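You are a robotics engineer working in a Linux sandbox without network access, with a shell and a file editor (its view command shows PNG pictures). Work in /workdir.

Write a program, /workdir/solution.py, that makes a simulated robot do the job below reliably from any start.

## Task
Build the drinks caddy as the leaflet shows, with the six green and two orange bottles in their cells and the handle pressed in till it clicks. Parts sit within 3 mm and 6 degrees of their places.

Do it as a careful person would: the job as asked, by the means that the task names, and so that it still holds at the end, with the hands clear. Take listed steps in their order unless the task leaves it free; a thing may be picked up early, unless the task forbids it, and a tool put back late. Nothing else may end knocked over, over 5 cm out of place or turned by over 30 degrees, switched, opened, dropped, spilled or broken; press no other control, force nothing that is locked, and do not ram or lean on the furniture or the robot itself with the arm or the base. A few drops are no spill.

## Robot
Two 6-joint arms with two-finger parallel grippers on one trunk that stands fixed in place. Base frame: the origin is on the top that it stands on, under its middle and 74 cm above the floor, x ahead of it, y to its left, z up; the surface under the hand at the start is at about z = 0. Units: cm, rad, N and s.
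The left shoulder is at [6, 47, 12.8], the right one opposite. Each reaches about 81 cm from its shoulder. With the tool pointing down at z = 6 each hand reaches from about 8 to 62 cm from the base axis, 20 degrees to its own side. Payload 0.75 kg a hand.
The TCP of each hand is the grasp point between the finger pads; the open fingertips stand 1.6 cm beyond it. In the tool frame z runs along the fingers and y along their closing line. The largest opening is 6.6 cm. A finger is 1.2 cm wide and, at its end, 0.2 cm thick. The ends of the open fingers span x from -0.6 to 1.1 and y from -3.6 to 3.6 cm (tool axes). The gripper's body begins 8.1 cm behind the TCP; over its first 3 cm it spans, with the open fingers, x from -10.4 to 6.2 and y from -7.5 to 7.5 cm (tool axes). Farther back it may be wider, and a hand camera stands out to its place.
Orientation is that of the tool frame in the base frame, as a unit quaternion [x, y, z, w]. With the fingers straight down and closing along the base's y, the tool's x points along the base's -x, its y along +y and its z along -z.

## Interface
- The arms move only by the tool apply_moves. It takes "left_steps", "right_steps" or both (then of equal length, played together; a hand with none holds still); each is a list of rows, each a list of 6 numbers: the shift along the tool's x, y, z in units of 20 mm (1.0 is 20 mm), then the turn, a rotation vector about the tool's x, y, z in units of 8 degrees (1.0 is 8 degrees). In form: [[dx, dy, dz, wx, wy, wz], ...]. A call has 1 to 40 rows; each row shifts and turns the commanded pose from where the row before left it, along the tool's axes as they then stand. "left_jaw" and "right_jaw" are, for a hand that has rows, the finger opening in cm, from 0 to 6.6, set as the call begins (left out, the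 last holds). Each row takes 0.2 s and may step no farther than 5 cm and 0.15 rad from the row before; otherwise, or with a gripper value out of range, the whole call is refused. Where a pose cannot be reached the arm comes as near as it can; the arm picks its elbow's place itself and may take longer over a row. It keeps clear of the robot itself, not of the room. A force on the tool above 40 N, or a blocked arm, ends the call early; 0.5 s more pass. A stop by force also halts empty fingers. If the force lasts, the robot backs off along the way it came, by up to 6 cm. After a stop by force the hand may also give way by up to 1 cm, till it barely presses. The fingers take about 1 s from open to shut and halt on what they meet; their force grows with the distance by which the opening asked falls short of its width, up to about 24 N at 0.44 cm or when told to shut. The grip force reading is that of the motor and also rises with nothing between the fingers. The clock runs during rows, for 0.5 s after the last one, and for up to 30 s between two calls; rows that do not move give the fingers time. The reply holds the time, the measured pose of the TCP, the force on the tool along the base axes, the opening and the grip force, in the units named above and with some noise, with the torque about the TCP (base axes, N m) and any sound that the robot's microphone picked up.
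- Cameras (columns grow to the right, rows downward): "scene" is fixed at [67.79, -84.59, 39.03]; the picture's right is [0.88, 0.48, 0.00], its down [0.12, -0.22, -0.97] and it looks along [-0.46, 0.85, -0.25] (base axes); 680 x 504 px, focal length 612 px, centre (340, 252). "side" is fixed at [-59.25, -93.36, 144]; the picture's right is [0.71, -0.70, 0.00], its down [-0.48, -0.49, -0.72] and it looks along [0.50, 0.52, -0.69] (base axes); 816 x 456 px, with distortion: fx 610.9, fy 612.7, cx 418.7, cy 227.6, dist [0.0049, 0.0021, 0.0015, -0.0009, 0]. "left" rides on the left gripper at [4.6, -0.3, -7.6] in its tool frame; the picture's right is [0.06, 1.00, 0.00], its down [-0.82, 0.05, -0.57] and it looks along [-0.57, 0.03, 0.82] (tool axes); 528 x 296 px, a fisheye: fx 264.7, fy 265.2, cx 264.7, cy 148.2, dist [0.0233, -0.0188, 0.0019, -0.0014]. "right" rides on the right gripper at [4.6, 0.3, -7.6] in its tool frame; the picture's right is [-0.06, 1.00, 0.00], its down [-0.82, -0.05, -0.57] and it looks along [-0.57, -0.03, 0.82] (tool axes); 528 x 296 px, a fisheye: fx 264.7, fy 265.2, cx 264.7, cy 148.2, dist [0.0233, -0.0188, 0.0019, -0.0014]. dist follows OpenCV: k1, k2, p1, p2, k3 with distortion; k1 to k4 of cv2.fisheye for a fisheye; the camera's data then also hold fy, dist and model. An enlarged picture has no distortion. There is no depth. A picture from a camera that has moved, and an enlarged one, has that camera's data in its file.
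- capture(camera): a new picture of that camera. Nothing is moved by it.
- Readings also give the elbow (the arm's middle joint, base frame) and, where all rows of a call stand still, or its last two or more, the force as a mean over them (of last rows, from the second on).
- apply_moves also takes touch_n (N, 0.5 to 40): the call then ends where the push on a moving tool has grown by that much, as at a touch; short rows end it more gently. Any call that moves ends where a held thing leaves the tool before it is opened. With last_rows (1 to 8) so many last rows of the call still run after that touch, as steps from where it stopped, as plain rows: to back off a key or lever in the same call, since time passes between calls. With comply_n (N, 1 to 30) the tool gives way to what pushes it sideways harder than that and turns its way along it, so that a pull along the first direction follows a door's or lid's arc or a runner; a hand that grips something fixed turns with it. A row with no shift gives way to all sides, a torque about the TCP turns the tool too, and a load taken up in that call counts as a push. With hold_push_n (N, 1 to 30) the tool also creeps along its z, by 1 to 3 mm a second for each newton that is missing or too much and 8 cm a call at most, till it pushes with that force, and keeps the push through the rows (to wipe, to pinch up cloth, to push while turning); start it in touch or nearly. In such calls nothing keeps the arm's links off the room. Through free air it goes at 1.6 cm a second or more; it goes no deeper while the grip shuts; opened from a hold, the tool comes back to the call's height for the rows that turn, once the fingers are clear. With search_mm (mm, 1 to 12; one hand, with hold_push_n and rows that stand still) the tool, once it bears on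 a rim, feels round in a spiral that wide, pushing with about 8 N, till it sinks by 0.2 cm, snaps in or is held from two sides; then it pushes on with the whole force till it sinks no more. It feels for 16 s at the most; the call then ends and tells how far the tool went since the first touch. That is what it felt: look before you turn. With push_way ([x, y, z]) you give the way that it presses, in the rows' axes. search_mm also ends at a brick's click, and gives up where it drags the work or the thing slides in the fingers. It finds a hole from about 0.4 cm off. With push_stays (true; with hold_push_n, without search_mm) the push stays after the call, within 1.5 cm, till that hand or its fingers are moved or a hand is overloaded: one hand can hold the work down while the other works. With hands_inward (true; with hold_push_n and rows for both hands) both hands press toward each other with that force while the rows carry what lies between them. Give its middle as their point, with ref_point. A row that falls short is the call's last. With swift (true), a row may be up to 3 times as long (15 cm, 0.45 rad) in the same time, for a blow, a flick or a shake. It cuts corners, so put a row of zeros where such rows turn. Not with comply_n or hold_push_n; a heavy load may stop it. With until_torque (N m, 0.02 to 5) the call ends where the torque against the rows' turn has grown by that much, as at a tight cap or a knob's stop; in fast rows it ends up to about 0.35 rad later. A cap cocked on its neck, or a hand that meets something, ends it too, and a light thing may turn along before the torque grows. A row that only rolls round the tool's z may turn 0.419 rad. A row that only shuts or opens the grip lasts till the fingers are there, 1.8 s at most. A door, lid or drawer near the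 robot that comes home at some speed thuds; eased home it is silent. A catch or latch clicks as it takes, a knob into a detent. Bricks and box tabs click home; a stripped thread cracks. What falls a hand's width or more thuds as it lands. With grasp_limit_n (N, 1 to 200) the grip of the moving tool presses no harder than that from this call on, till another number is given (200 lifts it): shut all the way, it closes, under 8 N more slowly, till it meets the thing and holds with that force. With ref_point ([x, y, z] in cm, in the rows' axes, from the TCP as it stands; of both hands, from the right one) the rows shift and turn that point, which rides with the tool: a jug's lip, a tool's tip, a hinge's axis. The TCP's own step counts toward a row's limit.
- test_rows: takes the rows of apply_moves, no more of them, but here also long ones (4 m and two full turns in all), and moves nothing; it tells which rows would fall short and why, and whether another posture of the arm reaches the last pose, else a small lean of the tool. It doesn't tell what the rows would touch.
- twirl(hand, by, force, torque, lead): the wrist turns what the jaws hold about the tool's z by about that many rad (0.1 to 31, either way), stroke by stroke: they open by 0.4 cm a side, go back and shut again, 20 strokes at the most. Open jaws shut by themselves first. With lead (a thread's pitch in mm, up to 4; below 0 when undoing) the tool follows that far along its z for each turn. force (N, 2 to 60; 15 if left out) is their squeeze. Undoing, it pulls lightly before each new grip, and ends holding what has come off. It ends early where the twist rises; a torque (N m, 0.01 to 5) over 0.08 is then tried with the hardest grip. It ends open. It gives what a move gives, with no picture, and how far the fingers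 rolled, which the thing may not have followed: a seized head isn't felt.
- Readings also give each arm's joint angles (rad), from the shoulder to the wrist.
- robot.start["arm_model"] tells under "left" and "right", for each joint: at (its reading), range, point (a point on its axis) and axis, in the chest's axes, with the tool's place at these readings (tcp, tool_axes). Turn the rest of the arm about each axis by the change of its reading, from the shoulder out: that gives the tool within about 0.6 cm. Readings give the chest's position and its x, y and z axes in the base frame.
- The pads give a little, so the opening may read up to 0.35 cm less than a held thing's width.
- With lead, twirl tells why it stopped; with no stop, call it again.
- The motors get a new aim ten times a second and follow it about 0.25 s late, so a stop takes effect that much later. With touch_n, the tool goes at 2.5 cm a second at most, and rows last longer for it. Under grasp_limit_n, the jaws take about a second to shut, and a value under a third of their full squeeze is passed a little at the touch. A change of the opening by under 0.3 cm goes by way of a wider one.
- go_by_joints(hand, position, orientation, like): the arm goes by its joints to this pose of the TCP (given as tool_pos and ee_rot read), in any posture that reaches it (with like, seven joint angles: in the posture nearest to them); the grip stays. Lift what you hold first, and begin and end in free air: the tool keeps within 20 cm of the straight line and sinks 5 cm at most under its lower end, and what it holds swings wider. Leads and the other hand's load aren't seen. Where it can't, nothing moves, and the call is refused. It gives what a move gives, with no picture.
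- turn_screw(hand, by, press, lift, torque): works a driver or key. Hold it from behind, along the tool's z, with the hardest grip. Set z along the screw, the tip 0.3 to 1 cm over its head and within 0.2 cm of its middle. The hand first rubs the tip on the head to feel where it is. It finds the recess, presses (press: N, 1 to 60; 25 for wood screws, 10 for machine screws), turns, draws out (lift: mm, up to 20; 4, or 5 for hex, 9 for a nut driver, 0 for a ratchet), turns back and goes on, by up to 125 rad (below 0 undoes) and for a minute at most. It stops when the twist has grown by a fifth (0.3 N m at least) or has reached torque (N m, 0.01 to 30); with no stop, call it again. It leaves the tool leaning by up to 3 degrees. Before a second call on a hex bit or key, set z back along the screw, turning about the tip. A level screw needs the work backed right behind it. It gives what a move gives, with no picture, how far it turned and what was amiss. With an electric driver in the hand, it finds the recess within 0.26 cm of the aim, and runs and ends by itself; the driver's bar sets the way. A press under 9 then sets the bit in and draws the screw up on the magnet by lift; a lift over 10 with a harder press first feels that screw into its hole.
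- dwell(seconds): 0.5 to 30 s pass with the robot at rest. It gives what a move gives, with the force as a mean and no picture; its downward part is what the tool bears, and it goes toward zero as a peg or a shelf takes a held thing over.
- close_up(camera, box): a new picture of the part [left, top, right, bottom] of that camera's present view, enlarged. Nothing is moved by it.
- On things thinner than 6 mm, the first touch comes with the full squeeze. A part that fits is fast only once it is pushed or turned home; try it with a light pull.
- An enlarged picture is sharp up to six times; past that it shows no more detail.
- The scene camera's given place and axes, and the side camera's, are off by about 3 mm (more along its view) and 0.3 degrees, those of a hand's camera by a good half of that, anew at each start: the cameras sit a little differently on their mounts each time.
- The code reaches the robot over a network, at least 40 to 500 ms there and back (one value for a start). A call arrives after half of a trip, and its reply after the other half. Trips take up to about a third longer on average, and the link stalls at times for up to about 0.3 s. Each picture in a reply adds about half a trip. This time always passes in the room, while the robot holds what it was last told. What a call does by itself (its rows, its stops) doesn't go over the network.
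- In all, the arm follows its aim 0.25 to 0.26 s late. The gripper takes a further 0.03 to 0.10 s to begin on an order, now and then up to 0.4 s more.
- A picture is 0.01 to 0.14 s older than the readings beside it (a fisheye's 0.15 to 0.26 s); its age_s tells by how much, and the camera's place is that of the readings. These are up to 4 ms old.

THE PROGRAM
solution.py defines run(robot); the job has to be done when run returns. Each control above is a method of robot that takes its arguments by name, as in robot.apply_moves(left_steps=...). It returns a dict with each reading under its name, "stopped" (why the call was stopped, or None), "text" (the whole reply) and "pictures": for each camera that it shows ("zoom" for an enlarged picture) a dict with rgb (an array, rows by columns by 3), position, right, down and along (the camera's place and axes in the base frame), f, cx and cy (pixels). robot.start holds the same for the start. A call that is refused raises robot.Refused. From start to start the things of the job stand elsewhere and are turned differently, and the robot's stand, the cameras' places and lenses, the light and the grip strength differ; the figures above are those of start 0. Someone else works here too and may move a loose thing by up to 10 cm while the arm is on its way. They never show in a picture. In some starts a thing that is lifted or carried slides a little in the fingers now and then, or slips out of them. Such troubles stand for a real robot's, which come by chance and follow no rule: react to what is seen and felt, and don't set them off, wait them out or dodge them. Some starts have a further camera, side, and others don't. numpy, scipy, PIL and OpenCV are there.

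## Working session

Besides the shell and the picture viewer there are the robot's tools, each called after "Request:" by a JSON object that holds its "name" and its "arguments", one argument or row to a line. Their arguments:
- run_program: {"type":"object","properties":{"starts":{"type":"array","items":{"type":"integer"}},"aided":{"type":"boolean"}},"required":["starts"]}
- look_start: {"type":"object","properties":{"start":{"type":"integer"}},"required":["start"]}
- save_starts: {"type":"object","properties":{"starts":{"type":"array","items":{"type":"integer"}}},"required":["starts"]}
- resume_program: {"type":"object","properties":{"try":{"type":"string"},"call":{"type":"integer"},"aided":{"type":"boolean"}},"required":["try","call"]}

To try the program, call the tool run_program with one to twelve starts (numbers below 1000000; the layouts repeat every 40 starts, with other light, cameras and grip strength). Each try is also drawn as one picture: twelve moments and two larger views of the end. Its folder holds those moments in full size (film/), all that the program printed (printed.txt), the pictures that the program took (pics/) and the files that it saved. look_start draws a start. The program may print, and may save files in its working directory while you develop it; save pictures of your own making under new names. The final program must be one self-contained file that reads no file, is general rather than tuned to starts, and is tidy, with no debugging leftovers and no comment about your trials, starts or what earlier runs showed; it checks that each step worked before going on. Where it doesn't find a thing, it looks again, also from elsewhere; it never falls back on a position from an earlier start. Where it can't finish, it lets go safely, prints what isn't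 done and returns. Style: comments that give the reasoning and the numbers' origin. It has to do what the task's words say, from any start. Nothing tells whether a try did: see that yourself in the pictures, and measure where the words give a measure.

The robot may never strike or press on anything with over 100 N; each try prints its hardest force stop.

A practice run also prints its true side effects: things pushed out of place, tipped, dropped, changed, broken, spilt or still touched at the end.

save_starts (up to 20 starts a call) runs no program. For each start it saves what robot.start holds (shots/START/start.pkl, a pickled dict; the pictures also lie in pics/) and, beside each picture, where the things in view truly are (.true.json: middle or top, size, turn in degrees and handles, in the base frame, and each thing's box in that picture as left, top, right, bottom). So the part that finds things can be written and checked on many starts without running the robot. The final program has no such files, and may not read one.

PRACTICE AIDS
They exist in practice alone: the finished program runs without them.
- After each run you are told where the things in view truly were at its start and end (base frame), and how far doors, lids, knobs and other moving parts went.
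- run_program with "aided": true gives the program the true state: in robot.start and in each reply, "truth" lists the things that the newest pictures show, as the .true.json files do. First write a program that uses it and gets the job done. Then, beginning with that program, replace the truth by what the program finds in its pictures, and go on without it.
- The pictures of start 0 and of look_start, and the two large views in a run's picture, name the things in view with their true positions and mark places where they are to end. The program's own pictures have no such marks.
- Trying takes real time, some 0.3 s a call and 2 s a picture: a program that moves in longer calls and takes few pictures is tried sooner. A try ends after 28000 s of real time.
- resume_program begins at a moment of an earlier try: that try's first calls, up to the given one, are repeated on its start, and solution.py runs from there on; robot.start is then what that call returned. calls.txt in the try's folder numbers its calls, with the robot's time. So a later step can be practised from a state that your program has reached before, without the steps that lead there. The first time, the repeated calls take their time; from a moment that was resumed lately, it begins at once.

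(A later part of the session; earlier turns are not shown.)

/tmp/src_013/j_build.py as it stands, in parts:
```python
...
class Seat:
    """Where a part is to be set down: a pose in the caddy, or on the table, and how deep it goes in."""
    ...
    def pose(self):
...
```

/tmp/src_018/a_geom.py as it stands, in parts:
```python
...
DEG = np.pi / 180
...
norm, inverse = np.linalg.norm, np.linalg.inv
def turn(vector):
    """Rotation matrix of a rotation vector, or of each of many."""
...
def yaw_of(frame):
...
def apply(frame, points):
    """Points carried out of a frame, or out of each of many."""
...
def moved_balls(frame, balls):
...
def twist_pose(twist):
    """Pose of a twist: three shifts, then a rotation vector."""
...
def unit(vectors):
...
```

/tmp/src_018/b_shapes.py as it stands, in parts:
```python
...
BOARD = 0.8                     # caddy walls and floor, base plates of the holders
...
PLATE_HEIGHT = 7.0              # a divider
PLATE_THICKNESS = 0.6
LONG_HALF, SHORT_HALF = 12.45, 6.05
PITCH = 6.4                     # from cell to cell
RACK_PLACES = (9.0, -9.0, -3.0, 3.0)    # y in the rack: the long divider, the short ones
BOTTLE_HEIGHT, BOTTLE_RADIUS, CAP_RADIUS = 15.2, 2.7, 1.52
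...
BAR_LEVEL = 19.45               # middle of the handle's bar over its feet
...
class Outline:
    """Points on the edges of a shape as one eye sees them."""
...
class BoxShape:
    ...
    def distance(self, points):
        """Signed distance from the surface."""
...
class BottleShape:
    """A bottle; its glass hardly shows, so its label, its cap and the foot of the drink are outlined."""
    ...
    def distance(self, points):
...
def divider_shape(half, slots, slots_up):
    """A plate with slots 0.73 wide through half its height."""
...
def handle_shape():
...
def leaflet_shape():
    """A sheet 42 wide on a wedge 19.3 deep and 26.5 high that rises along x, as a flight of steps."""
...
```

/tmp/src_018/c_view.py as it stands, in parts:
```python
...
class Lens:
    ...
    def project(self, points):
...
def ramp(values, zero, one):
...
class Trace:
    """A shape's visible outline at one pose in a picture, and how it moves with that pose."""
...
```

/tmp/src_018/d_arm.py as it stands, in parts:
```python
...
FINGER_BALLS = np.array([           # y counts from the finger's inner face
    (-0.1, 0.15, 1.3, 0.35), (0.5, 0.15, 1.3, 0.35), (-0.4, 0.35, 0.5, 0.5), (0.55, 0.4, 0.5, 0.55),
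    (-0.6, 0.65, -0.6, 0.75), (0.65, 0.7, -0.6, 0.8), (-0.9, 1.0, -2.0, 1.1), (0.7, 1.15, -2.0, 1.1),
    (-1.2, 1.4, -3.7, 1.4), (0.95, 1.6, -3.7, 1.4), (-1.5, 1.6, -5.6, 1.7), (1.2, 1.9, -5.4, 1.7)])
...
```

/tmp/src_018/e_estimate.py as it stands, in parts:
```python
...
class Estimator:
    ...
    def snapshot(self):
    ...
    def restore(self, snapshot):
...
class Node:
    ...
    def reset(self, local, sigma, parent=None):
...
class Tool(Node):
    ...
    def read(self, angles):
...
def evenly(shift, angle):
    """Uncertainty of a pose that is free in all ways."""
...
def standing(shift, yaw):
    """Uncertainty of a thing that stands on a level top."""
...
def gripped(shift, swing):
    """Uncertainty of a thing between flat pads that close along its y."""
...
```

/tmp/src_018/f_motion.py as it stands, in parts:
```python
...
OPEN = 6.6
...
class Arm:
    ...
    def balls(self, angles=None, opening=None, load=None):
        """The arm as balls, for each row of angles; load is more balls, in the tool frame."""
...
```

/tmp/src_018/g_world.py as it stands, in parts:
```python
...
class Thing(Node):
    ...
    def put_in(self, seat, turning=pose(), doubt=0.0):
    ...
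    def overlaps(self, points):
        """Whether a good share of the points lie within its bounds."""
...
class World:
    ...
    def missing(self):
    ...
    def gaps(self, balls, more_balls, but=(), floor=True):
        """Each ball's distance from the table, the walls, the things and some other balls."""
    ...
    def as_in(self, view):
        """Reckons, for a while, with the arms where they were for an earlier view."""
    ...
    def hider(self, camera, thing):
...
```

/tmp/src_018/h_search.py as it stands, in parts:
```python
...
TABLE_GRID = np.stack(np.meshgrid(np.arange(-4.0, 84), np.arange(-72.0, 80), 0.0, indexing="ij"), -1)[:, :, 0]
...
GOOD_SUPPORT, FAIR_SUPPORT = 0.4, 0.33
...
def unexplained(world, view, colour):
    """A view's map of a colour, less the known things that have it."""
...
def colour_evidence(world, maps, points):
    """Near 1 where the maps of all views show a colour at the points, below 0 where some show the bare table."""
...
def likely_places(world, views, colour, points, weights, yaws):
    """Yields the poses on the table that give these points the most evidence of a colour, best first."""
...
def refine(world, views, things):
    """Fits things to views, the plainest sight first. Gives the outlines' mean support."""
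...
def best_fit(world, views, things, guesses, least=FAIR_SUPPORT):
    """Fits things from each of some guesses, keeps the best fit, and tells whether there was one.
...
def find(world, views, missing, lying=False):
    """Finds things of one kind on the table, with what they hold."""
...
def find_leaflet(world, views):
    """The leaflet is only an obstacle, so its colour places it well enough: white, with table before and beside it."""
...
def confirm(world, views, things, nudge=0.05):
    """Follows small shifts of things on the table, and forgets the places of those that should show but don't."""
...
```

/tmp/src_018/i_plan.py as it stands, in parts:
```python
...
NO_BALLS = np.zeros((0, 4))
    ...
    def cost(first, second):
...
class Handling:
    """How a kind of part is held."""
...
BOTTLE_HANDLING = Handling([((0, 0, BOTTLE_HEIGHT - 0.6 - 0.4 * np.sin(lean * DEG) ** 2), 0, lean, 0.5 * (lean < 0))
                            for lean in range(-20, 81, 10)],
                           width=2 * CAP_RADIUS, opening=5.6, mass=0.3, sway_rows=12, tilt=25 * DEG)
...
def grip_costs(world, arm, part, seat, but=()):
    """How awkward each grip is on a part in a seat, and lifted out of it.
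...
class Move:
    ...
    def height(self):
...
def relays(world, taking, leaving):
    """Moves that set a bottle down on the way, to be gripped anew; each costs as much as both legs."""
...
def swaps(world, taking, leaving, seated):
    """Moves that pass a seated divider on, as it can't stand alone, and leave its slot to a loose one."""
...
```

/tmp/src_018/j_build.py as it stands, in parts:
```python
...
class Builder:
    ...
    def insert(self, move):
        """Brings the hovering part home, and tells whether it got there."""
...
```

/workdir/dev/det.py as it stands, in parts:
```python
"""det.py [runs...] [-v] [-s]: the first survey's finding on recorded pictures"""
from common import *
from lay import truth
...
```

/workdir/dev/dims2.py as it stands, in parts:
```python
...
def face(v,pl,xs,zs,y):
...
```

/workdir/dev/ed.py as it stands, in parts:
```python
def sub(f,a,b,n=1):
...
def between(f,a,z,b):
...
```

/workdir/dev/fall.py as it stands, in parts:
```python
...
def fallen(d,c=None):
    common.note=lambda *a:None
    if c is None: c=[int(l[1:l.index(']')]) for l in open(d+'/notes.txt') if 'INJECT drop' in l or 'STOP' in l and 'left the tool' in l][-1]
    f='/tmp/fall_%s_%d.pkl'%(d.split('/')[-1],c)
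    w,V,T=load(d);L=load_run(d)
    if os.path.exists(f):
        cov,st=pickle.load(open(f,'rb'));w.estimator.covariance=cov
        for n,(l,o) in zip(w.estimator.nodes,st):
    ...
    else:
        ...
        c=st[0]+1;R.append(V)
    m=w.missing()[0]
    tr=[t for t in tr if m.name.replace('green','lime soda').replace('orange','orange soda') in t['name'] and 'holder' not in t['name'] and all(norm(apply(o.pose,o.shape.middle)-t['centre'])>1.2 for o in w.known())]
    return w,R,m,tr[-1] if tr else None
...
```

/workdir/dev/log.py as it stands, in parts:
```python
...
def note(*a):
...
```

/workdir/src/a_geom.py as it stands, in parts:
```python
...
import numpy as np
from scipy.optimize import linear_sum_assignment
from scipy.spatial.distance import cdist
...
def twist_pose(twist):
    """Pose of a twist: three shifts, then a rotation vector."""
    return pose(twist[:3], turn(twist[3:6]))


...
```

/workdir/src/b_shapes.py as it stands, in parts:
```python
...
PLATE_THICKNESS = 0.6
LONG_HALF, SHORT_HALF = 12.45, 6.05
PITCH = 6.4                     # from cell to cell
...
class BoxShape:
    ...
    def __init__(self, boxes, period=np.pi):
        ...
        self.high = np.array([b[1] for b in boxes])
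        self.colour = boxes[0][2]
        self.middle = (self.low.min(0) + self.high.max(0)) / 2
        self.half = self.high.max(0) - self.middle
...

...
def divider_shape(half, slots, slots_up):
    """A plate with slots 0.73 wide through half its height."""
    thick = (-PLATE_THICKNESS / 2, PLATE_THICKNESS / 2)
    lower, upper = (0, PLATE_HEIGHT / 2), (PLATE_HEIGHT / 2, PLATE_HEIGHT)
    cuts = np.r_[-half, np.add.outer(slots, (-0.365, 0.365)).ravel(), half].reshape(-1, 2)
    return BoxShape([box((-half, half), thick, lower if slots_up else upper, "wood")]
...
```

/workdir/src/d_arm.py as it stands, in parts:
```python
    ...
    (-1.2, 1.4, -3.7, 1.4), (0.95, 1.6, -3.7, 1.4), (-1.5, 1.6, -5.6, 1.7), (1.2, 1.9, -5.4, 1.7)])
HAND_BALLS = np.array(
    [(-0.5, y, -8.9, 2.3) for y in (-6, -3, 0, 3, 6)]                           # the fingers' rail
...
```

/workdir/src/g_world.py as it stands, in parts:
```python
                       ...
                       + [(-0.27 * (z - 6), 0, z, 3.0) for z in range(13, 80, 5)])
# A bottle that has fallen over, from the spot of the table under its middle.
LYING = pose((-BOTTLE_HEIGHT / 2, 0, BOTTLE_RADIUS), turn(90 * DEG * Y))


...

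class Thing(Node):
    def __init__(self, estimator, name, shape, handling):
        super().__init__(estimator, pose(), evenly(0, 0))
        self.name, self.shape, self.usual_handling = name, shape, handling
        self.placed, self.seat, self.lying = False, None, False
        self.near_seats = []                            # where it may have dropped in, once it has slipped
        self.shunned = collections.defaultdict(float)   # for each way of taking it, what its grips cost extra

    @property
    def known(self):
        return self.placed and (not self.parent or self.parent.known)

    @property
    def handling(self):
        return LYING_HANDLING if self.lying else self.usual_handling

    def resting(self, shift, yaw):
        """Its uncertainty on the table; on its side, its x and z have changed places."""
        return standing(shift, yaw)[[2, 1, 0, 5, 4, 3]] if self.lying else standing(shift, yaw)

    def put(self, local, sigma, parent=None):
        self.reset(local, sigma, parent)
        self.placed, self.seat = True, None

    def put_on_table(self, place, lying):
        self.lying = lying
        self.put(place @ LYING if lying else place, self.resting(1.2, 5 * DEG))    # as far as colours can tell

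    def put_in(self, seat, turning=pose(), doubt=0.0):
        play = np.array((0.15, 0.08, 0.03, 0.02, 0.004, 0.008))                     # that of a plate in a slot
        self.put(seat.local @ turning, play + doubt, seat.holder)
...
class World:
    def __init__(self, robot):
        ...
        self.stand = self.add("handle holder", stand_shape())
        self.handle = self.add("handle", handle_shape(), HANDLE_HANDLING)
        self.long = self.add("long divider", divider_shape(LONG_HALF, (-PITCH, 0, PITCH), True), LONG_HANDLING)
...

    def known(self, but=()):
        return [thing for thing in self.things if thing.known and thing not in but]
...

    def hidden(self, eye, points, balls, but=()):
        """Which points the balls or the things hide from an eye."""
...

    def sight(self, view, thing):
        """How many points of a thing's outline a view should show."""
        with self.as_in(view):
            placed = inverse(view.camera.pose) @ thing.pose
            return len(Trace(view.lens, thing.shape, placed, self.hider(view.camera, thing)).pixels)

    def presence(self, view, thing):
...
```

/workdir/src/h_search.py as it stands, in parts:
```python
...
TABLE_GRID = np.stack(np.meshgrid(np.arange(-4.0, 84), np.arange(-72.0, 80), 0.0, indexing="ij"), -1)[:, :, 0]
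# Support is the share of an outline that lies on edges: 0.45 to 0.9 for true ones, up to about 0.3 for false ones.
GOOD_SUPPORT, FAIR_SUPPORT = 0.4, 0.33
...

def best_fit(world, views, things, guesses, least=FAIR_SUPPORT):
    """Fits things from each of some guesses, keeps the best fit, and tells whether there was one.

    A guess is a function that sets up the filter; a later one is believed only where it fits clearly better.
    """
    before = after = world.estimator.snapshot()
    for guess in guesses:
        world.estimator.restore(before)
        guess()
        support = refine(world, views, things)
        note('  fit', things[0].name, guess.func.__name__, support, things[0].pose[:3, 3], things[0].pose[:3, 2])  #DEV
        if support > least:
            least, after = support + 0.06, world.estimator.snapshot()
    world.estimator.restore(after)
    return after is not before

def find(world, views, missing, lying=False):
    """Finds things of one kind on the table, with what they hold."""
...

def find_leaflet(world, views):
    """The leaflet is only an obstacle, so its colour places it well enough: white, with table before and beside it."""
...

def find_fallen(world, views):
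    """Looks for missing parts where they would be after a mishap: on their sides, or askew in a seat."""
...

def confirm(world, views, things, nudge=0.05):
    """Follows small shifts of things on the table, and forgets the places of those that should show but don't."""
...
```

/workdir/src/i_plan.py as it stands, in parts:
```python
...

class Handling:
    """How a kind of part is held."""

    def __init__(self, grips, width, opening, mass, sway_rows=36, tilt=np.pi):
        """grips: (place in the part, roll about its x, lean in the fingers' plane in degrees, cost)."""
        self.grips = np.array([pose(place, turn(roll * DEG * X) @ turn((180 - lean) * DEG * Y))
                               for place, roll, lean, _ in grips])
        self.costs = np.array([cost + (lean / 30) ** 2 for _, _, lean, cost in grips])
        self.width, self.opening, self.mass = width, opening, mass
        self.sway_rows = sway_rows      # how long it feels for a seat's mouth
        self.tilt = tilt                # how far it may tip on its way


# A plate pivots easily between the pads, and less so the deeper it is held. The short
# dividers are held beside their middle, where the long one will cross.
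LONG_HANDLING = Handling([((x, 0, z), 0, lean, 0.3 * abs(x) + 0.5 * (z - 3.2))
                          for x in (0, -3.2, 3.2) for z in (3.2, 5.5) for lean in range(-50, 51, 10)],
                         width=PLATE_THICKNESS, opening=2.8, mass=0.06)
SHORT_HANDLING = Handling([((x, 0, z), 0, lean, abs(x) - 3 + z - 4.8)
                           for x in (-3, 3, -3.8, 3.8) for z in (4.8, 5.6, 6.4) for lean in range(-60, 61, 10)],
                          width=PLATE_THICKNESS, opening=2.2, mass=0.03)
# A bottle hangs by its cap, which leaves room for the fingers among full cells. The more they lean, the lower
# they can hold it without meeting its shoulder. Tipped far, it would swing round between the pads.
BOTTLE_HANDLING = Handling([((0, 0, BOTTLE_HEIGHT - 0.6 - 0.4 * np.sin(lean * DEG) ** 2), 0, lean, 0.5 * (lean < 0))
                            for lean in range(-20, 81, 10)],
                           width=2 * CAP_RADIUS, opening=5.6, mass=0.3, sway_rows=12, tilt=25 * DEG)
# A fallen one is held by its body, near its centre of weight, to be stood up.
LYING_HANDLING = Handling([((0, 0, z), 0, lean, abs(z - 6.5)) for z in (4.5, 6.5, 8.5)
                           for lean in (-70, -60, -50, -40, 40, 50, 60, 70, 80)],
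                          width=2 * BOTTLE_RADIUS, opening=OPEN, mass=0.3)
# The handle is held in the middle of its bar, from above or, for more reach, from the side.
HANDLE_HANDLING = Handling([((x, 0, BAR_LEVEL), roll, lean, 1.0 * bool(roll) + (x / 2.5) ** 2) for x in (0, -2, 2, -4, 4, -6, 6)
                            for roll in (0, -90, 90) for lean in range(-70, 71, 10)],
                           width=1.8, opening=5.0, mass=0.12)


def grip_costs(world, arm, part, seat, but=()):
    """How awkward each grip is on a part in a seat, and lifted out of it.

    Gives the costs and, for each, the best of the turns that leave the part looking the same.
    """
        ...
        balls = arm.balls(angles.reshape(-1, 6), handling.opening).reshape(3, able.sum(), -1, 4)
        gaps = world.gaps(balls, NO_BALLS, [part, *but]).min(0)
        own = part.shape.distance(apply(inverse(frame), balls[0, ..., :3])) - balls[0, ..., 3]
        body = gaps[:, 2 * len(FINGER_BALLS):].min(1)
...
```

```bash
cd /workdir && rm -rf /tmp/src_019 && cp -r src /tmp/src_019 && cat dev/ed.py && python3 - <<'E'
import sys;sys.path.insert(0,'dev')
from ed import *
sub('a','from scipy.optimize','from scipy import ndimage\nfrom scipy.optimize')
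sub('a','''    """Pose of a twist: three shifts, then a rotation vector."""
    return pose(twist[:3], turn(twist[3:6]))''','''    """Pose of a twist, or of each of many: three shifts, then a rotation vector."""
    return pose(twist[..., :3], turn(twist[..., 3:]))''')
sub('g','''# A bottle that has fallen over, from the spot of the table under its middle.
LYING = pose((-BOTTLE_HEIGHT / 2, 0, BOTTLE_RADIUS), turn(90 * DEG * Y))
''','')
between('g','class Thing(Node):','    def put_in(','''class Thing(Node):
    def __init__(self, estimator, name, shape, handlings):
        super().__init__(estimator, pose(), evenly(0, 0))
        self.name, self.shape, self.handlings = name, shape, handlings
        self.placed, self.lying = False, False
        self.seat = self.home = None                    # where it sits, and where it sat at first
        self.near_seats = []                            # where it may have dropped in, once it has slipped
        self.shunned = collections.defaultdict(float)   # for each way of taking it, what its grips cost extra

    @property
    def known(self):
        return self.placed and (not self.parent or self.parent.known)

    @property
    def handling(self):
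        return self.handlings[self.lying]

    def resting(self, shift, angle):
        """Its uncertainty after a nudge."""
        return standing(shift, angle) if self.pose[2, 2] > 0.99 else evenly(shift, angle)

    def put(self, local, sigma, parent=None):
        self.reset(local, sigma, parent)
        self.placed, self.seat = True, None

    def put_loose(self, frame, sigma):
        self.put(frame, sigma)
        self.lying = bool(frame[2, 2] < np.cos(50 * DEG))

''')
between('g','        self.handle = self.add("handle"','    def known(self, but','''        self.handle = self.add("handle", handle_shape(), HANDLE_HANDLINGS)
        self.long = self.add("long divider", divider_shape(LONG_HALF, (-PITCH, 0, PITCH), True), LONG_HANDLINGS)
        self.shorts = [self.add("short divider", divider_shape(SHORT_HALF, (0,), False), SHORT_HANDLINGS)
                       for _ in range(3)]
        self.greens = [self.add("green bottle", BottleShape("green"), BOTTLE_HANDLINGS) for _ in range(6)]
        self.oranges = [self.add("orange bottle", BottleShape("orange"), BOTTLE_HANDLINGS) for _ in range(2)]
        self.bottles = self.greens + self.oranges
        self.leaflet = self.add("leaflet", leaflet_shape())
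        homes = [Seat(self.stand, pose(BOARD * Z), 3.2)] + [Seat(self.rack, pose((0, y, BOARD)), 1.8) for y in RACK_PLACES]
        for part, home in zip([self.handle, self.long] + self.shorts, homes):
            part.put_in(home)
            part.home = home

    def add(self, name, shape, handlings=()):
        self.things.append(Thing(self.estimator, name, shape, handlings))
        return self.things[-1]

''')
sub('b','''        self.colour = boxes[0][2]
''','''        self.colour = boxes[0][2]       # the main one
''')
sub('h','''def best_fit(world, views, things, guesses, least=FAIR_SUPPORT):
    """Fits things from each of some guesses, keeps the best fit, and tells whether there was one.

    A guess is a function that sets up the filter; a later one is believed only where it fits clearly better.
    """
    before = after = world.estimator.snapshot()
    for guess in guesses:
        world.estimator.restore(before)
        guess()
        support = refine(world, views, things)
        note('  fit', things[0].name, guess.func.__name__, support, things[0].pose[:3, 3], things[0].pose[:3, 2])  #DEV
        if support > least:
            least, after = support + 0.06, world.estimator.snapshot()
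''','''def best_fit(world, views, things, guesses):
    """Fits things from each of some guesses, keeps the best fit, and tells whether there was one.

    A guess is a function that sets up the filter, and the support that it needs.
    A later one is believed only where it fits clearly better.
    """
    before = after = world.estimator.snapshot()
    best = 0.0
    for guess, needed in guesses:
        world.estimator.restore(before)
        guess()
        support = refine(world, views, things)
        note('  fit', things[0].name, guess.func.__name__, support, things[0].pose[:3, 3], things[0].pose[:3, 2])  #DEV
        if support > max(needed, best + 0.06):
            best, after = support, world.estimator.snapshot()
''')
between('h','def find(world, views, missing, lying=False):','def find_leaflet(','''def find(world, views, missing):
    """Finds things of one kind that stand on the table, with what they hold."""
    shape, contents = missing[0].shape, world.contents(missing[0])
    points = np.vstack([shape.balls[:, :3]] + [apply(part.local, part.shape.balls[:, :3])
                                               for part in contents if part.shape.colour == shape.colour])
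    # Of the turns that look the same, a thing that was seen before keeps the nearest.
    yaws = yaw_of(missing[0].pose) + np.arange(-shape.period / 2, shape.period / 2, 6 * DEG)
    places = likely_places(world, views, shape.colour, points, np.ones(len(points)), yaws)
    failures = 0

    def is_free(frame):
        others = world.known([world.leaflet, missing[0], *contents])
        return not any(thing.overlaps(apply(frame, points)) for thing in others)

    for place in filter(is_free, places):
        before = world.estimator.snapshot()
        guess = functools.partial(missing[0].put_loose, place, standing(1.2, 5 * DEG))      # as far as colours can tell
        if best_fit(world, views, missing[:1] + contents, [(guess, FAIR_SUPPORT)]) and is_free(missing[0].pose):
            missing.pop(0)
        else:
            world.estimator.restore(before)
            failures += 1
        if not missing or failures == 6:
            break


''')
between('h','def find_fallen(','def confirm(','''def edge_evidence(world, views, colours, points):
    """For each point a matrix M, such that d M d tells how plainly the views show an unknown edge there along d."""
    total = 0
    for view in views:
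        counts = cv2.dilate(np.max([view.colours[colour] for colour in colours], axis=0), np.ones((3, 3)))
        with world.as_in(view):
            frame = view.camera.pose
            for thing in world.known([world.leaflet]):
                for pixel in world.trace(view, thing).pixels:
                    cv2.circle(counts, pixel.round().astype(int).tolist(), 3, 0, cv2.FILLED)
        local = apply(inverse(frame), points)
        # Directions in the picture are complex numbers; squared, they are the same for both senses of an edge.
        down, right = np.gradient(np.log(view.rgb[..., 2] + 0.2 * view.bright))
        squared = counts * (right - 1j * down) ** 2 / (right ** 2 + down ** 2 + 0.02 ** 2)
        blur = 0.5 * view.lens.focus[0] / np.median(norm(local, axis=1))        # half a step of the grid
        found = ndimage.map_coordinates(blur * ndimage.gaussian_filter(squared, blur),
                                        view.lens.project(local).T[::-1], order=0)
        # The picture's two axes, turned to stand square to each point's ray.
        rays, axes = unit(local), X + 1j * Y
        axes = (axes - (rays + Z) * (rays @ axes / (1.001 + rays[:, 2]))[:, None]) @ frame[:3, :3].T
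        total = total - np.einsum("n,nk,nl->nkl", found, axes, axes).real
    return total / len(views)


class Evidence:
    """Where in the space over the table the views show a shape's colours and edges that nothing known explains."""

    def __init__(self, world, views, shape):
        outline = functools.reduce(Outline.__add__, (shape.outline(100 * eye) for eye in (X, Y, -X, -Y)))
        self.outline = outline[::len(outline) // 70]
        self.inner = shape.balls[::1 + len(shape.balls) // 25, :3]
        colours = set(outline.colour)
        maps = {view: np.max([unexplained(world, view, colour) for colour in colours], axis=0) for view in views}
        self.colour = colour_evidence(world, maps, SPACE.reshape(len(SPACE), -1, 3)).reshape(SPACE.shape[:3])
        near = ndimage.maximum_filter(self.colour, 5) >= min(0.3, self.colour.max())
        self.colour[near] -= ramp(world.gaps(np.pad(SPACE[near], ((0, 0), (0, 1))), NO_BALLS, floor=False), 0.6, 0)
        self.colour -= 0.04 * SPACE[..., 2]             # what falls comes to rest low down
        self.edges = np.zeros(SPACE.shape + (3,))
        self.edges[near] = edge_evidence(world, views, colours, SPACE[near])

    @staticmethod
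    def cells(points):
        indices = np.clip(np.rint(points - SPACE[0, 0, 0]).astype(int), 0, np.array(SPACE.shape[:3]) - 1)
        return tuple(np.moveaxis(indices, -1, 0))

    def rate(self, frames):
        """How well the shape suits the evidence at each of many poses."""
        points, along = apply(frames, self.outline.points), self.outline.along @ frames[:, :3, :3].swapaxes(1, 2)
        edges = np.tanh(5 * np.einsum("npk,npkl,npl->np", along, self.edges[self.cells(points)], along))
        colour = self.colour[self.cells(apply(frames, self.inner))]
        return edges.mean(1) + 0.5 * colour.mean(1) - 0.2 * np.maximum(-points[..., 2].min(1), 0.3)


def likely_poses(world, views, shape):
    """Yields poses in any attitude that suit the evidence, best first. They are bred from random ones."""
    evidence, rng, count = Evidence(world, views, shape), np.random.default_rng(len(views)), 100000
    spots = SPACE.reshape(-1, 3)[np.argsort(-evidence.colour, None)[:5000]]
    frames = (pose(rng.choice(spots, count), Rotation.from_quat(rng.normal(size=(count, 4))).as_matrix())
              @ pose(-rng.choice(evidence.inner, count)))
    scores = np.concatenate([evidence.rate(batch) for batch in np.split(frames, 20)])
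    levers = np.r_[1, 1, 1, np.sqrt(shape.half @ shape.half - shape.half ** 2) / 1.5]
    for count, generations, stride in ((5000, 15, 2.0), (1500, 40, 1.0), (400, 60, 0.5)):
        best = np.argsort(-scores)[:count]
        frames, scores = frames[best], scores[best]
        for _ in range(generations):
            twists = stride * rng.normal(size=(count, 6)) * rng.random((count, 6)) / levers
            bred = frames @ pose(shape.middle) @ twist_pose(twists) @ pose(-shape.middle)
            rated = evidence.rate(bred)
            frames[rated > scores], scores = bred[rated > scores], np.maximum(rated, scores)
    frames = frames[np.argsort(-scores)]
    while len(frames):
        yield frames[0]
        yield frames[0] @ pose(2 * shape.middle, turn(np.pi * X))       # at this scale, upside down looks much alike
        frames = frames[shape.distance(apply(inverse(frames[0]) @ frames, evidence.outline.points)).max(1) > 1.2]


def find_fallen(world, views, anywhere):
    """Looks for missing parts where they would be after a mishap: askew in a seat, or else anywhere."""
    for part in world.missing():
        if part.handlings and not part.placed:
            guesses = [(functools.partial(part.put_in, seat, doubt=doubt), GOOD_SUPPORT)
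                       for doubt in (gripped(0.3, 0.02), gripped(2.0, 0.15))
                       for seat in part.near_seats if seat.holder and seat.holder.known]
            guesses += [(functools.partial(part.put_loose, frame, evenly(0.5, 0.08)), FAIR_SUPPORT)
                        for frame in itertools.islice(likely_poses(world, views, part.shape), 16 * anywhere)]
            best_fit(world, views, [part], guesses)


def track(world, views, thing, loose, sigmas):
    """Refits a thing that may have shifted at the loose node; the wider the sigma, the more support it needs."""
    return best_fit(world, views, [thing], [(functools.partial(loose.loosen, sigma), FAIR_SUPPORT + 0.07 * sigma[0])
                                            for sigma in sigmas])


''')
sub('h','''# Support is the share''','''SPACE = TABLE_GRID[:, :, None] + np.arange(22)[:, None] * Z
# Support is the share''')
sub('g','''    def sight(self, view, thing):
        """How many points of a thing's outline a view should show."""
        with self.as_in(view):
            placed = inverse(view.camera.pose) @ thing.pose
            return len(Trace(view.lens, thing.shape, placed, self.hider(view.camera, thing)).pixels)
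''','''    def trace(self, view, thing):
        with self.as_in(view):
            return Trace(view.lens, thing.shape, inverse(view.camera.pose) @ thing.pose, self.hider(view.camera, thing))

    def sight(self, view, thing):
        """How many points of a thing's outline a view should show."""
        return len(self.trace(view, thing).pixels)
''')
E
cat > dev/f6.py <<'E'
"""f6.py [-v] [case numbers]: find_fallen on recorded drops"""
from fall import *
CASES=[('018_start167',None),('019_start184',None),('019_start187',None),('019_start188',None),('018_start168',None),('018_start166',175),('018_start166',492),('017_start136',468)]
if __name__=='__main__':
  for d,c in [CASES[int(a)] for a in sys.argv[1:] if a!='-v'] or CASES:
    w,R,m,t=fallen('runs/'+d,c);V=sum(R[:1 if '166' in d else 2],[]);confirm(w,V,[x for x in (w.caddy,w.rack) if x.known])
    N=[];common.note=lambda *a:N.append(a);t0=time.time();find_fallen(w,V,True)
    print(d,m.name,t and (t['centre'],t['yaw'],t['tilt']),len(V),'->',m.placed,m.lying,apply(m.pose,m.shape.middle),'%.0f %.0f'%(yaw_of(m.pose)/DEG,np.arccos(m.pose[2,2])/DEG),'%.0fs'%(time.time()-t0))
    print('    ',' '.join('%d'%(100*a[3]) for a in N if a[0]=='  fit'))
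E
sed -i 's/^from common import \*$/from common import */' dev/det.py; grep -n "HANDLING\|\.handling\b" src/i_plan.py src/j_build.py src/f_motion.py | cut -c1-130
```

```text
def sub(f,a,b,n=1):
    import glob
    f=glob.glob('/workdir/src/'+f+'*')[0];s=open(f).read();assert a in s,(f,a);open(f,'w').write(s.replace(a,b) if n==0 else s.replace(a,b,n))
def between(f,a,z,b):
    import glob
    f=glob.glob('/workdir/src/'+f+'*')[0];s=open(f).read();i=s.index(a);j=s.index(z,i) if z else len(s);open(f,'w').write(s[:i]+b+s[j:])
src/i_plan.py:55:            if tilt.max() > max(arm.held.handling.tilt, tilt[0] + 0.1):
src/i_plan.py:96:LONG_HANDLING = Handling([((x, 0, z), 0, lean, 0.3 * abs(x) + 0.5 * (z - 3.2))
src/i_plan.py:99:SHORT_HANDLING = Handling([((x, 0, z), 0, lean, abs(x) - 3 + z - 4.8)
src/i_plan.py:104:BOTTLE_HANDLING = Handling([((0, 0, BOTTLE_HEIGHT - 0.6 - 0.4 * np.sin(lean * DEG) ** 2), 0, lean, 0.5 * (lean <
src/i_plan.py:108:LYING_HANDLING = Handling([((0, 0, z), 0, lean, abs(z - 6.5)) for z in (4.5, 6.5, 8.5)
src/i_plan.py:112:HANDLE_HANDLING = Handling([((x, 0, BAR_LEVEL), roll, lean, 1.0 * bool(roll) + (x / 2.5) ** 2) for x in (0, -2, 
src/i_plan.py:122:    handling, frame, rise = part.handling, seat.pose, seat.depth + HOVER
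src/i_plan.py:180:        self.arm, self.part, self.seat, self.handling = arm, part, seat, part.handling
src/i_plan.py:181:        self.way = arm, part.handling, bool(aside)
src/i_plan.py:182:        costs = part.handling.costs + part.shunned[self.way] + taking[0] + leaving[0]
src/i_plan.py:186:        self.grip = part.handling.grips[self.choice]
src/i_plan.py:191:        alike = self.handling.grips[:, :3, 2] @ self.grip[:3, 2] > np.cos(within) + 1e-6
src/i_plan.py:210:        return self.arm.balls(stations, self.handling.width, moved_balls(inverse(self.grip), self.part.shape.bal
src/i_plan.py:248:        move.cost += 2 + min((bottle.handling.costs + there[arm][0] + costs).min() for (arm, _), (costs, _) in l
src/i_plan.py:287:    bottles = loose[0].handling is BOTTLE_HANDLING
src/j_build.py:160:        arm.opening = part.handling.opening
src/j_build.py:203:            heights = np.linspace(move.height(), height, move.handling.sway_rows + 1)[1:]
src/j_build.py:219:        if part.handling is not BOTTLE_HANDLING:
src/j_build.py:226:        if part.handling is BOTTLE_HANDLING:
src/j_build.py:264:        arm.set_jaws(part.handling.opening)
src/j_build.py:284:            arm.set_jaws(move.handling.opening)
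src/j_build.py:308:        held = np.where(np.arange(len(move.handling.grips)) == move.choice, 0, np.inf)
src/j_build.py:323:        arm.set_jaws(arm.held.handling.opening)
src/j_build.py:360:        if arm.opening != move.handling.opening:
src/j_build.py:361:            arm.set_jaws(move.handling.opening)
src/j_build.py:423:        return [thing.name for thing in self.world.things if thing.handling and not (thing.seat in seats and si
src/f_motion.py:136:        sags = hand * SAG + load * SAG_A_KILO * (self.held.handling.mass if self.held else 0)
src/f_motion.py:189:        return -0.45 < self.width - part.handling.width < 0.3
```

```bash
cd /workdir && python3 - <<'E'
import sys;sys.path.insert(0,'dev')
from ed import *
between('i','class Handling:','def grip_costs(','''class Handling:
    """How a kind of part is held."""

    def __init__(self, grips, width, opening, mass, sway_rows=36, tilt=np.pi, graze=0.0):
        self.grips, self.costs = map(np.array, zip(*grips))
        self.width, self.opening, self.mass = width, opening, mass
        self.sway_rows = sway_rows      # how long it feels for a seat's mouth
        self.tilt = tilt                # how far it may tip on its way
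        self.graze = graze              # how much of their clearance the fingers give up


def grip_at(place, lean, cost, swing=(0, 0, 0), point=(0, 0, 0)):
    """A tool pose in a part, with a point of the tool at a place, and its cost.

    The fingers come from above and close along y. They lean by some degrees in their own plane, and are then swung.
    """
    return pose(place, turn(swing) @ turn((180 - lean) * DEG * Y)) @ inverse(pose(point)), cost + (lean / 30) ** 2


def slot_handling(teeth, level, mass):
    """A divider that lies flat is too wide for the fingers, so their tips pinch a tooth of it, through its slots.

    They lean toward its top edge, so as to stand it up, and the lower corner of their tips reaches its far face.
    """
    return Handling([grip_at((x, side * PLATE_THICKNESS / 2, level), side * lean, 0.2 * (70 - lean), 90 * DEG * Z, corner)
                     for x in teeth for side, corner in zip((1, -1), TIP_CORNERS) for lean in (40, 50, 60, 70)],
                    width=PITCH - SLOT, opening=6.1, mass=mass, graze=0.55)


# Each part has two handlings: one for when it stands, and one for when it has fallen over.
# A plate pivots easily between the pads, and less so the deeper it is held. The short
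# dividers are held beside their middle, where the long one will cross.
LONG_HANDLINGS = (
    Handling([grip_at((x, 0, z), lean, 0.3 * abs(x) + 0.5 * (z - 3.2))
              for x in (0, -3.2, 3.2) for z in (3.2, 5.5) for lean in range(-50, 51, 10)],
             width=PLATE_THICKNESS, opening=2.8, mass=0.06),
    slot_handling(PITCH * np.arange(-1.5, 2), 0.75 * PLATE_HEIGHT, mass=0.06))
SHORT_HANDLINGS = (
    Handling([grip_at((x, 0, z), lean, abs(x) - 3 + z - 4.8)
              for x in (-3, 3, -3.8, 3.8) for z in (4.8, 5.6, 6.4) for lean in range(-60, 61, 10)],
             width=PLATE_THICKNESS, opening=2.2, mass=0.03),
    slot_handling(PITCH * np.arange(-0.5, 1), 0.25 * PLATE_HEIGHT, mass=0.03))
# A bottle hangs by its cap, which leaves room for the fingers among full cells. The more they lean, the lower
# they can hold it without meeting its shoulder. Tipped far, it would swing round between the pads.
# A fallen one is held by its body, near its centre of weight.
BOTTLE_HANDLINGS = (
    Handling([grip_at((0, 0, BOTTLE_HEIGHT - 0.6 - 0.4 * np.sin(lean * DEG) ** 2), lean, 0.5 * (lean < 0))
              for lean in range(-20, 81, 10)],
             width=2 * CAP_RADIUS, opening=5.6, mass=0.3, sway_rows=12, tilt=25 * DEG),
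    Handling([grip_at((0, 0, z), lean, abs(z - 6.5))
              for z in (4.5, 6.5, 8.5) for lean in (-70, -60, -50, -40, 40, 50, 60, 70, 80)],
             width=2 * BOTTLE_RADIUS, opening=OPEN, mass=0.3))
# The handle is held near the middle of its bar, from above or, for more reach, from the side.
# When it lies, the fingers' tips go no farther than the bar's far face.
HANDLE_HANDLINGS = (
    Handling([grip_at((x, 0, BAR_LEVEL), lean, abs(side) + (x / 2.5) ** 2, side * 90 * DEG * X)
              for x in (0, -2, 2, -4, 4, -6, 6) for side in (0, -1, 1) for lean in range(-70, 71, 10)],
             width=1.8, opening=5.0, mass=0.12),
    Handling([grip_at((x, 0.85, BAR_LEVEL), lean, (x / 2.5) ** 2, 90 * DEG * X, TIP_CORNERS[lean > 0])
              for x in (0, -3, 3, -6, 6) for lean in range(-60, 61, 10)],
             width=1.8, opening=4.0, mass=0.12, graze=0.55))


''')
sub('d','''HAND_BALLS = np.array(''','''TIP_CORNERS = ((-0.35, 0, 1.6), (0.85, 0, 1.6))
HAND_BALLS = np.array(''')
sub('b','''LONG_HALF, SHORT_HALF''','''SLOT = 0.73                     # width of a divider's slots
LONG_HALF, SHORT_HALF''')
sub('b','''"""A plate with slots 0.73 wide through half its height."""''','''"""A plate with slots through half its height."""''')
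sub('b','(-0.365, 0.365)','(-SLOT / 2, SLOT / 2)')
sub('i','''        gaps = world.gaps(balls, NO_BALLS, [part, *but]).min(0)
''','''        balls[..., :2 * len(FINGER_BALLS), 3] -= handling.graze
        gaps = world.gaps(balls, NO_BALLS, [part, *but]).min(0)
''')
sub('i','''    bottles = loose[0].handling is BOTTLE_HANDLING
    detours = relays(world, taking, leaving) if bottles else swaps(world, taking, leaving, seated)
''','''    detours = relays(world, taking, leaving) if loose[0] in world.bottles else swaps(world, taking, leaving, seated)
''')
sub('j','if part.handling is not BOTTLE_HANDLING:','if part not in self.world.bottles:')
sub('j','''        if part.handling is BOTTLE_HANDLING:
''','''        if part in self.world.bottles or not move.seat.holder:
''')
sub('j','if thing.handling and not','if thing.handlings and not')
sub('j','''                find_fallen(world, views)''','''                find_fallen(world, views, anywhere=bool(posts))''')
E
export OMP_NUM_THREADS=1; (python3 dev/f6.py 0 1 2 3 > /tmp/a 2>&1 & python3 dev/f6.py 4 5 6 7 > /tmp/b 2>&1; wait); cat /tmp/a /tmp/b | cut -c1-200
```

```text
018_start167 short divider ([28.6, 45.1, 2.7], -127.0, 101) 26 -> True True [28.71 45.25  2.75] 53 102 16s
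     13 17 69 53 33 19 49 32 38 33 20 27 14 13 15 14 18 16
019_start184 short divider ([35.5, 19.2, 3.5], -142.0, 0) 25 -> False False [17.74 46.04 30.51] -33 31 17s
     18 24 24 23 23 22 23 22 25 24 24 23 23 23 20 21 26 19
019_start187 long divider ([47.5, 37.1, 2.6], -85.0, 65) 25 -> True False [49.27  4.23 -1.81] 90 45 17s
     8 22 40 32 31 33 27 37 31 27 29 32 26 33 56 30 34 21
019_start188 long divider ([28.3, 16.8, 0.8], -13.0, 83) 26 -> True True [28.27 16.8   0.82] -13 82 18s
     5 20 57 47 50 48 58 48 59 47 22 20 21 21 18 18 20 19
018_start168 handle ([42.5, 50.9, 1.6], -9.0, 94) 26 -> False False [10.91 40.53 33.72] -33 90 17s
     3 6 11 11 10 12 10 10 10 12 8 8 8 9 9 8 12 10
018_start166 green bottle ([41.0, 11.8, 8.7], -95.0, 0) 10 -> True True [44.49 -5.86  2.76] 37 89 8s
     52 20 54 21 52 21 39 17 53 20 42 21 36 17 51 15
018_start166 orange bottle ([17.3, -9.7, 2.7], -12.0, 90) 10 -> True True [17.64 -9.76  2.73] -11 90 9s
     54 21 54 20 53 15 53 22 53 18 54 18 48 17 34 14
017_start136 green bottle None 12 -> True True [21.4  24.36  2.51] 156 89 8s
     41 29 39 27 41 31 41 29 29 22 33 31 41 22 31 23
```

```bash
cd /workdir && cat > dev/t1.py <<'E'
from f6 import *
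for d,c in [CASES[int(a)] for a in sys.argv[1:]]:
    w,R,m,t=fallen('runs/'+d,c);V=sum(R[:2],[]);confirm(w,V,[x for x in (w.caddy,w.rack) if x.known])
    ev=Evidence(w,V,m.shape);sp=SPACE.reshape(-1,3)[np.argsort(-ev.colour,None)[:5000]]
    print(d,t['centre'],t['tilt'],'seed floor',np.sort(ev.colour,None)[-5000],'near truth',(norm(sp-t['centre'],axis=1)<4).sum(),'n outline',len(ev.outline))
    print(collections.Counter(map(tuple,(sp[:,:2]//15*15).astype(int).tolist())).most_common(8))
    for F in list(itertools.islice(likely_poses(w,V,m.shape),8))[::2]: print('   ',apply(F,m.shape.middle),'%.0f'%(np.arccos(F[2,2])/DEG),ev.rate(F[None]),ev.colour[ev.cells(apply(F,ev.inner))].mean())
    T=np.array([pose(t['centre'],turn((t['yaw']+a)*DEG*Z)@turn(t['tilt']*DEG*X))@pose(-m.shape.middle) for a in (0,180)]);print('  true',ev.rate(T),ev.colour[ev.cells(apply(T,ev.inner))].mean(1))
E
export OMP_NUM_THREADS=1; (python3 dev/t1.py 1 2 > /tmp/a 2>&1 & python3 dev/t1.py 4 > /tmp/b 2>&1; wait); cat /tmp/a /tmp/b | cut -c1-200
```

```text
019_start184 [35.5, 19.2, 3.5] 0 seed floor 0.0 near truth 189 n outline 80
[((30, 0), 829), ((30, -15), 610), ((30, 15), 601), ((45, 0), 457), ((30, 30), 392), ((45, -15), 337), ((15, 30), 274), ((-15, -75), 147)]
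    [34.63 18.47  5.32] 89 [0.81] 0.44733188
    [34.28 17.66  5.27] 94 [0.79] 0.42833382
    [33.73 18.22  5.47] 88 [0.78] 0.45572937
    [35.62 20.5   5.93] 131 [0.78] 0.4723068
  true [0.7  0.71] [0.68 0.67]
019_start187 [47.5, 37.1, 2.6] 65 seed floor 0.0654549 near truth 123 n outline 73
[((45, 30), 579), ((45, 0), 531), ((30, 30), 460), ((15, 0), 378), ((45, 15), 372), ((60, 30), 259), ((45, 45), 251), ((75, -15), 243)]
    [46.56  5.96  4.01] 147 [0.68] 0.35520947
    [46.03  3.56  3.9 ] 143 [0.65] 0.27255544
    [46.95  2.34  2.97] 41 [0.64] 0.2554437
    [47.11  4.88  3.38] 46 [0.63] 0.37589976
  true [0.06 0.62] [0.01 0.33]
018_start168 [42.5, 50.9, 1.6] 94 seed floor 0.71 near truth 5 n outline 72
[((60, -75), 722), ((30, -75), 524), ((60, -60), 463), ((45, -75), 443), ((45, -60), 413), ((30, -60), 261), ((15, -75), 256), ((45, 0), 231)]
    [ 40.33 -67.74   2.26] 99 [0.53] 0.7448453
    [ 48.15 -67.79   1.98] 96 [0.52] 0.76662767
    [ 51.73 -67.67   2.03] 96 [0.52] 0.7607945
    [ 46.07 -67.58   1.49] 93 [0.51] 0.7696759
  true [0.21 0.67] [0.08 0.33]
```

```bash
cd /workdir && python3 - <<'E'
import sys;sys.path.insert(0,'dev')
from ed import *
between('h','class Evidence:','    @staticmethod','''class Evidence:
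    """Where in the space over the table the views show a part's colours and edges that nothing known explains."""

    def __init__(self, world, views, part):
        shape, eyes = part.shape, itertools.product((-50, 50), repeat=3)
        outline = functools.reduce(Outline.__add__, (shape.outline(shape.middle + eye) for eye in eyes))
        self.outline = outline[spread_out(outline.points, 70)]
        self.inner = shape.balls[spread_out(shape.balls, 25), :3]
        colours = set(outline.colour)
        maps = {view: np.max([unexplained(world, view, colour) for colour in colours], axis=0) for view in views}
        self.colour = colour_evidence(world, maps, SPACE.reshape(len(SPACE), -1, 3)).reshape(SPACE.shape[:3])
        near = ndimage.maximum_filter(self.colour, 5) >= min(0.3, self.colour.max())
        self.colour[near] -= ramp(world.gaps(np.pad(SPACE[near], ((0, 0), (0, 1))), NO_BALLS, floor=False), 0.6, 0)
        # What falls comes to rest low down, and mostly near to where it was last known to be.
        self.colour -= 0.03 * SPACE[..., 2] + 0.004 * norm(SPACE - part.pose[:3, 3], axis=3)
        self.edges = np.zeros(SPACE.shape + (3,))
        self.edges[near] = edge_evidence(world, views, colours, SPACE[near])

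''')
sub('h','class Evidence:','''def spread_out(points, count):
    """The indices of so many of the points, each as far as can be from those before it."""
    chosen = [0]
    while len(chosen) < min(count, len(points)):
        chosen.append(cdist(points, points[chosen]).min(1).argmax())
    return chosen


class Evidence:''')
sub('h','np.tanh(5 * np.einsum','np.tanh(SAT * np.einsum')
sub('h','''def likely_poses(world, views, shape):
    """Yields poses in any attitude that suit the evidence, best first. They are bred from random ones."""
    evidence, rng, count = Evidence(world, views, shape), np.random.default_rng(len(views)), 100000
    spots = SPACE.reshape(-1, 3)[np.argsort(-evidence.colour, None)[:5000]]
    frames = (pose(rng.choice(spots, count), Rotation.from_quat(rng.normal(size=(count, 4))).as_matrix())
              @ pose(-rng.choice(evidence.inner, count)))
''','''def likely_poses(world, views, part):
    """Yields poses of a part, in any attitude, that suit the evidence, best first. They are bred from random ones."""
    evidence, shape, rng, count = Evidence(world, views, part), part.shape, np.random.default_rng(len(views)), 100000
    spots = SPACE[evidence.colour >= evidence.colour.max() - 0.6]
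    frames = (pose(rng.choice(spots, count), Rotation.from_quat(rng.normal(size=(count, 4))).as_matrix())
              @ pose(-rng.choice(evidence.inner, count)))
''')
between('h','    frames = frames[np.argsort(-scores)]\n    while','def find_fallen(','''    while np.isfinite(scores.max()):
        best = frames[scores.argmax()]
        yield best
        yield best @ pose(2 * shape.middle, turn(np.pi * X))            # at this scale, upside down looks much alike
        apart = shape.distance(apply(inverse(best) @ frames, evidence.outline.points)).max(1)
        scores -= np.where(apart < 1.2, np.inf, 0.04 * (apart < 8))


''')
sub('h','likely_poses(world, views, part.shape), 16','likely_poses(world, views, part), 20')
sub('h','''        if support > max(needed, best + 0.06):''','''        if support > max(needed, best + 0.06) and possible():''')
sub('h','def best_fit(world, views, things, guesses):','def best_fit(world, views, things, guesses, possible=lambda: True):')
sub('h','''            best_fit(world, views, [part], guesses)
''','''            best_fit(world, views, [part], guesses, functools.partial(world.bears, part))
''')
sub('h','''        before = world.estimator.snapshot()
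        guess = functools.partial(missing[0].put_loose, place, standing(1.2, 5 * DEG))      # as far as colours can tell
        if best_fit(world, views, missing[:1] + contents, [(guess, FAIR_SUPPORT)]) and is_free(missing[0].pose):
            missing.pop(0)
        else:
            world.estimator.restore(before)
            failures += 1
''','''        guess = functools.partial(missing[0].put_loose, place, standing(1.2, 5 * DEG))      # as far as colours can tell
        if best_fit(world, views, missing[:1] + contents, [(guess, FAIR_SUPPORT)], lambda: is_free(missing[0].pose)):
            missing.pop(0)
        else:
            failures += 1
''')
sub('g','''    def hidden(self, eye''','''    def bears(self, thing):
        """Whether a thing could rest where it is: neither in the air nor sunk into something."""
        return -0.7 < self.gaps(moved_balls(thing.pose, thing.shape.balls), NO_BALLS, [thing]).min() < 1.0

    def hidden(self, eye''')
s=open('dev/fall.py').read()
s=s.replace("""    m=w.missing()[0]
""","""    m=w.missing()[0];r=L[c0][2];s='left' if 'left_steps' in L[c0][1] else 'right';m.put(pose(r[s+'_tool_pos']),evenly(0,0));m.placed=False
""").replace("    f='/tmp/fall_","    c0=c;f='/tmp/fall_")
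open('dev/fall.py','w').write(s)
s=open('dev/f6.py').read()
open('dev/f6.py','w').write(s.replace("CASES=[","common.SAT=float(os.environ.get('SAT',3))\nCASES=[",1))
E
export OMP_NUM_THREADS=1; (SAT=4 python3 dev/f6.py  > /tmp/a 2>&1 & SAT=2 python3 dev/f6.py > /tmp/b 2>&1; wait); cat /tmp/a /tmp/b | cut -c1-200
```

```text
018_start167 short divider ([28.6, 45.1, 2.7], -127.0, 101) 26 -> True True [28.71 45.24  2.75] 53 102 17s
     13 17 59 24 70 56 54 33 32 30 32 29 30 29 56 29 52 42 20 24 69 57
019_start184 short divider ([35.5, 19.2, 3.5], -142.0, 0) 25 -> True False [35.28 19.32  3.57] 39 0 15s
     18 24 71 60 70 59 52 60 28 27 72 61 55 63 28 27 67 57 31 31 61 73
019_start187 long divider ([47.5, 37.1, 2.6], -85.0, 65) 25 -> True True [47.7  37.07  2.66] 95 64 22s
     8 22 54 43 55 44 45 37 55 43 38 35 36 33 54 43 33 37 19 20 20 20
019_start188 long divider ([28.3, 16.8, 0.8], -13.0, 83) 26 -> True True [28.25 16.87  0.81] -13 82 25s
     5 20 60 46 57 47 58 46 60 45 59 47 27 34 18 20 22 22 24 22 17 19
018_start168 handle ([42.5, 50.9, 1.6], -9.0, 94) 26 -> False False [32.12 16.22 39.97] 0 0 23s
     3 6 4 6 6 2 6 9 6 2 4 2 7 6 5 0 11 1 8 11 8 9
018_start166 green bottle ([41.0, 11.8, 8.7], -95.0, 0) 10 -> True True [44.45 -5.86  2.77] -142 90 9s
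     52 18 53 22 53 18 40 15 50 22 40 18 51 21 53 20 33 21 54 24
018_start166 orange bottle ([17.3, -9.7, 2.7], -12.0, 90) 10 -> True True [17.61 -9.77  2.74] -12 90 9s
     54 21 54 14 48 20 54 21 54 19 49 19 48 17 54 18 46 12 54 20
017_start136 green bottle None 12 -> True True [21.39 24.33  2.48] 154 90 8s
     42 32 42 26 40 30 25 14 38 30 25 12 43 32 27 15 41 22 27 14bash:  7107 Killed                     SAT=2 python3 dev/f6.py > /tmp/b 2>&1
```

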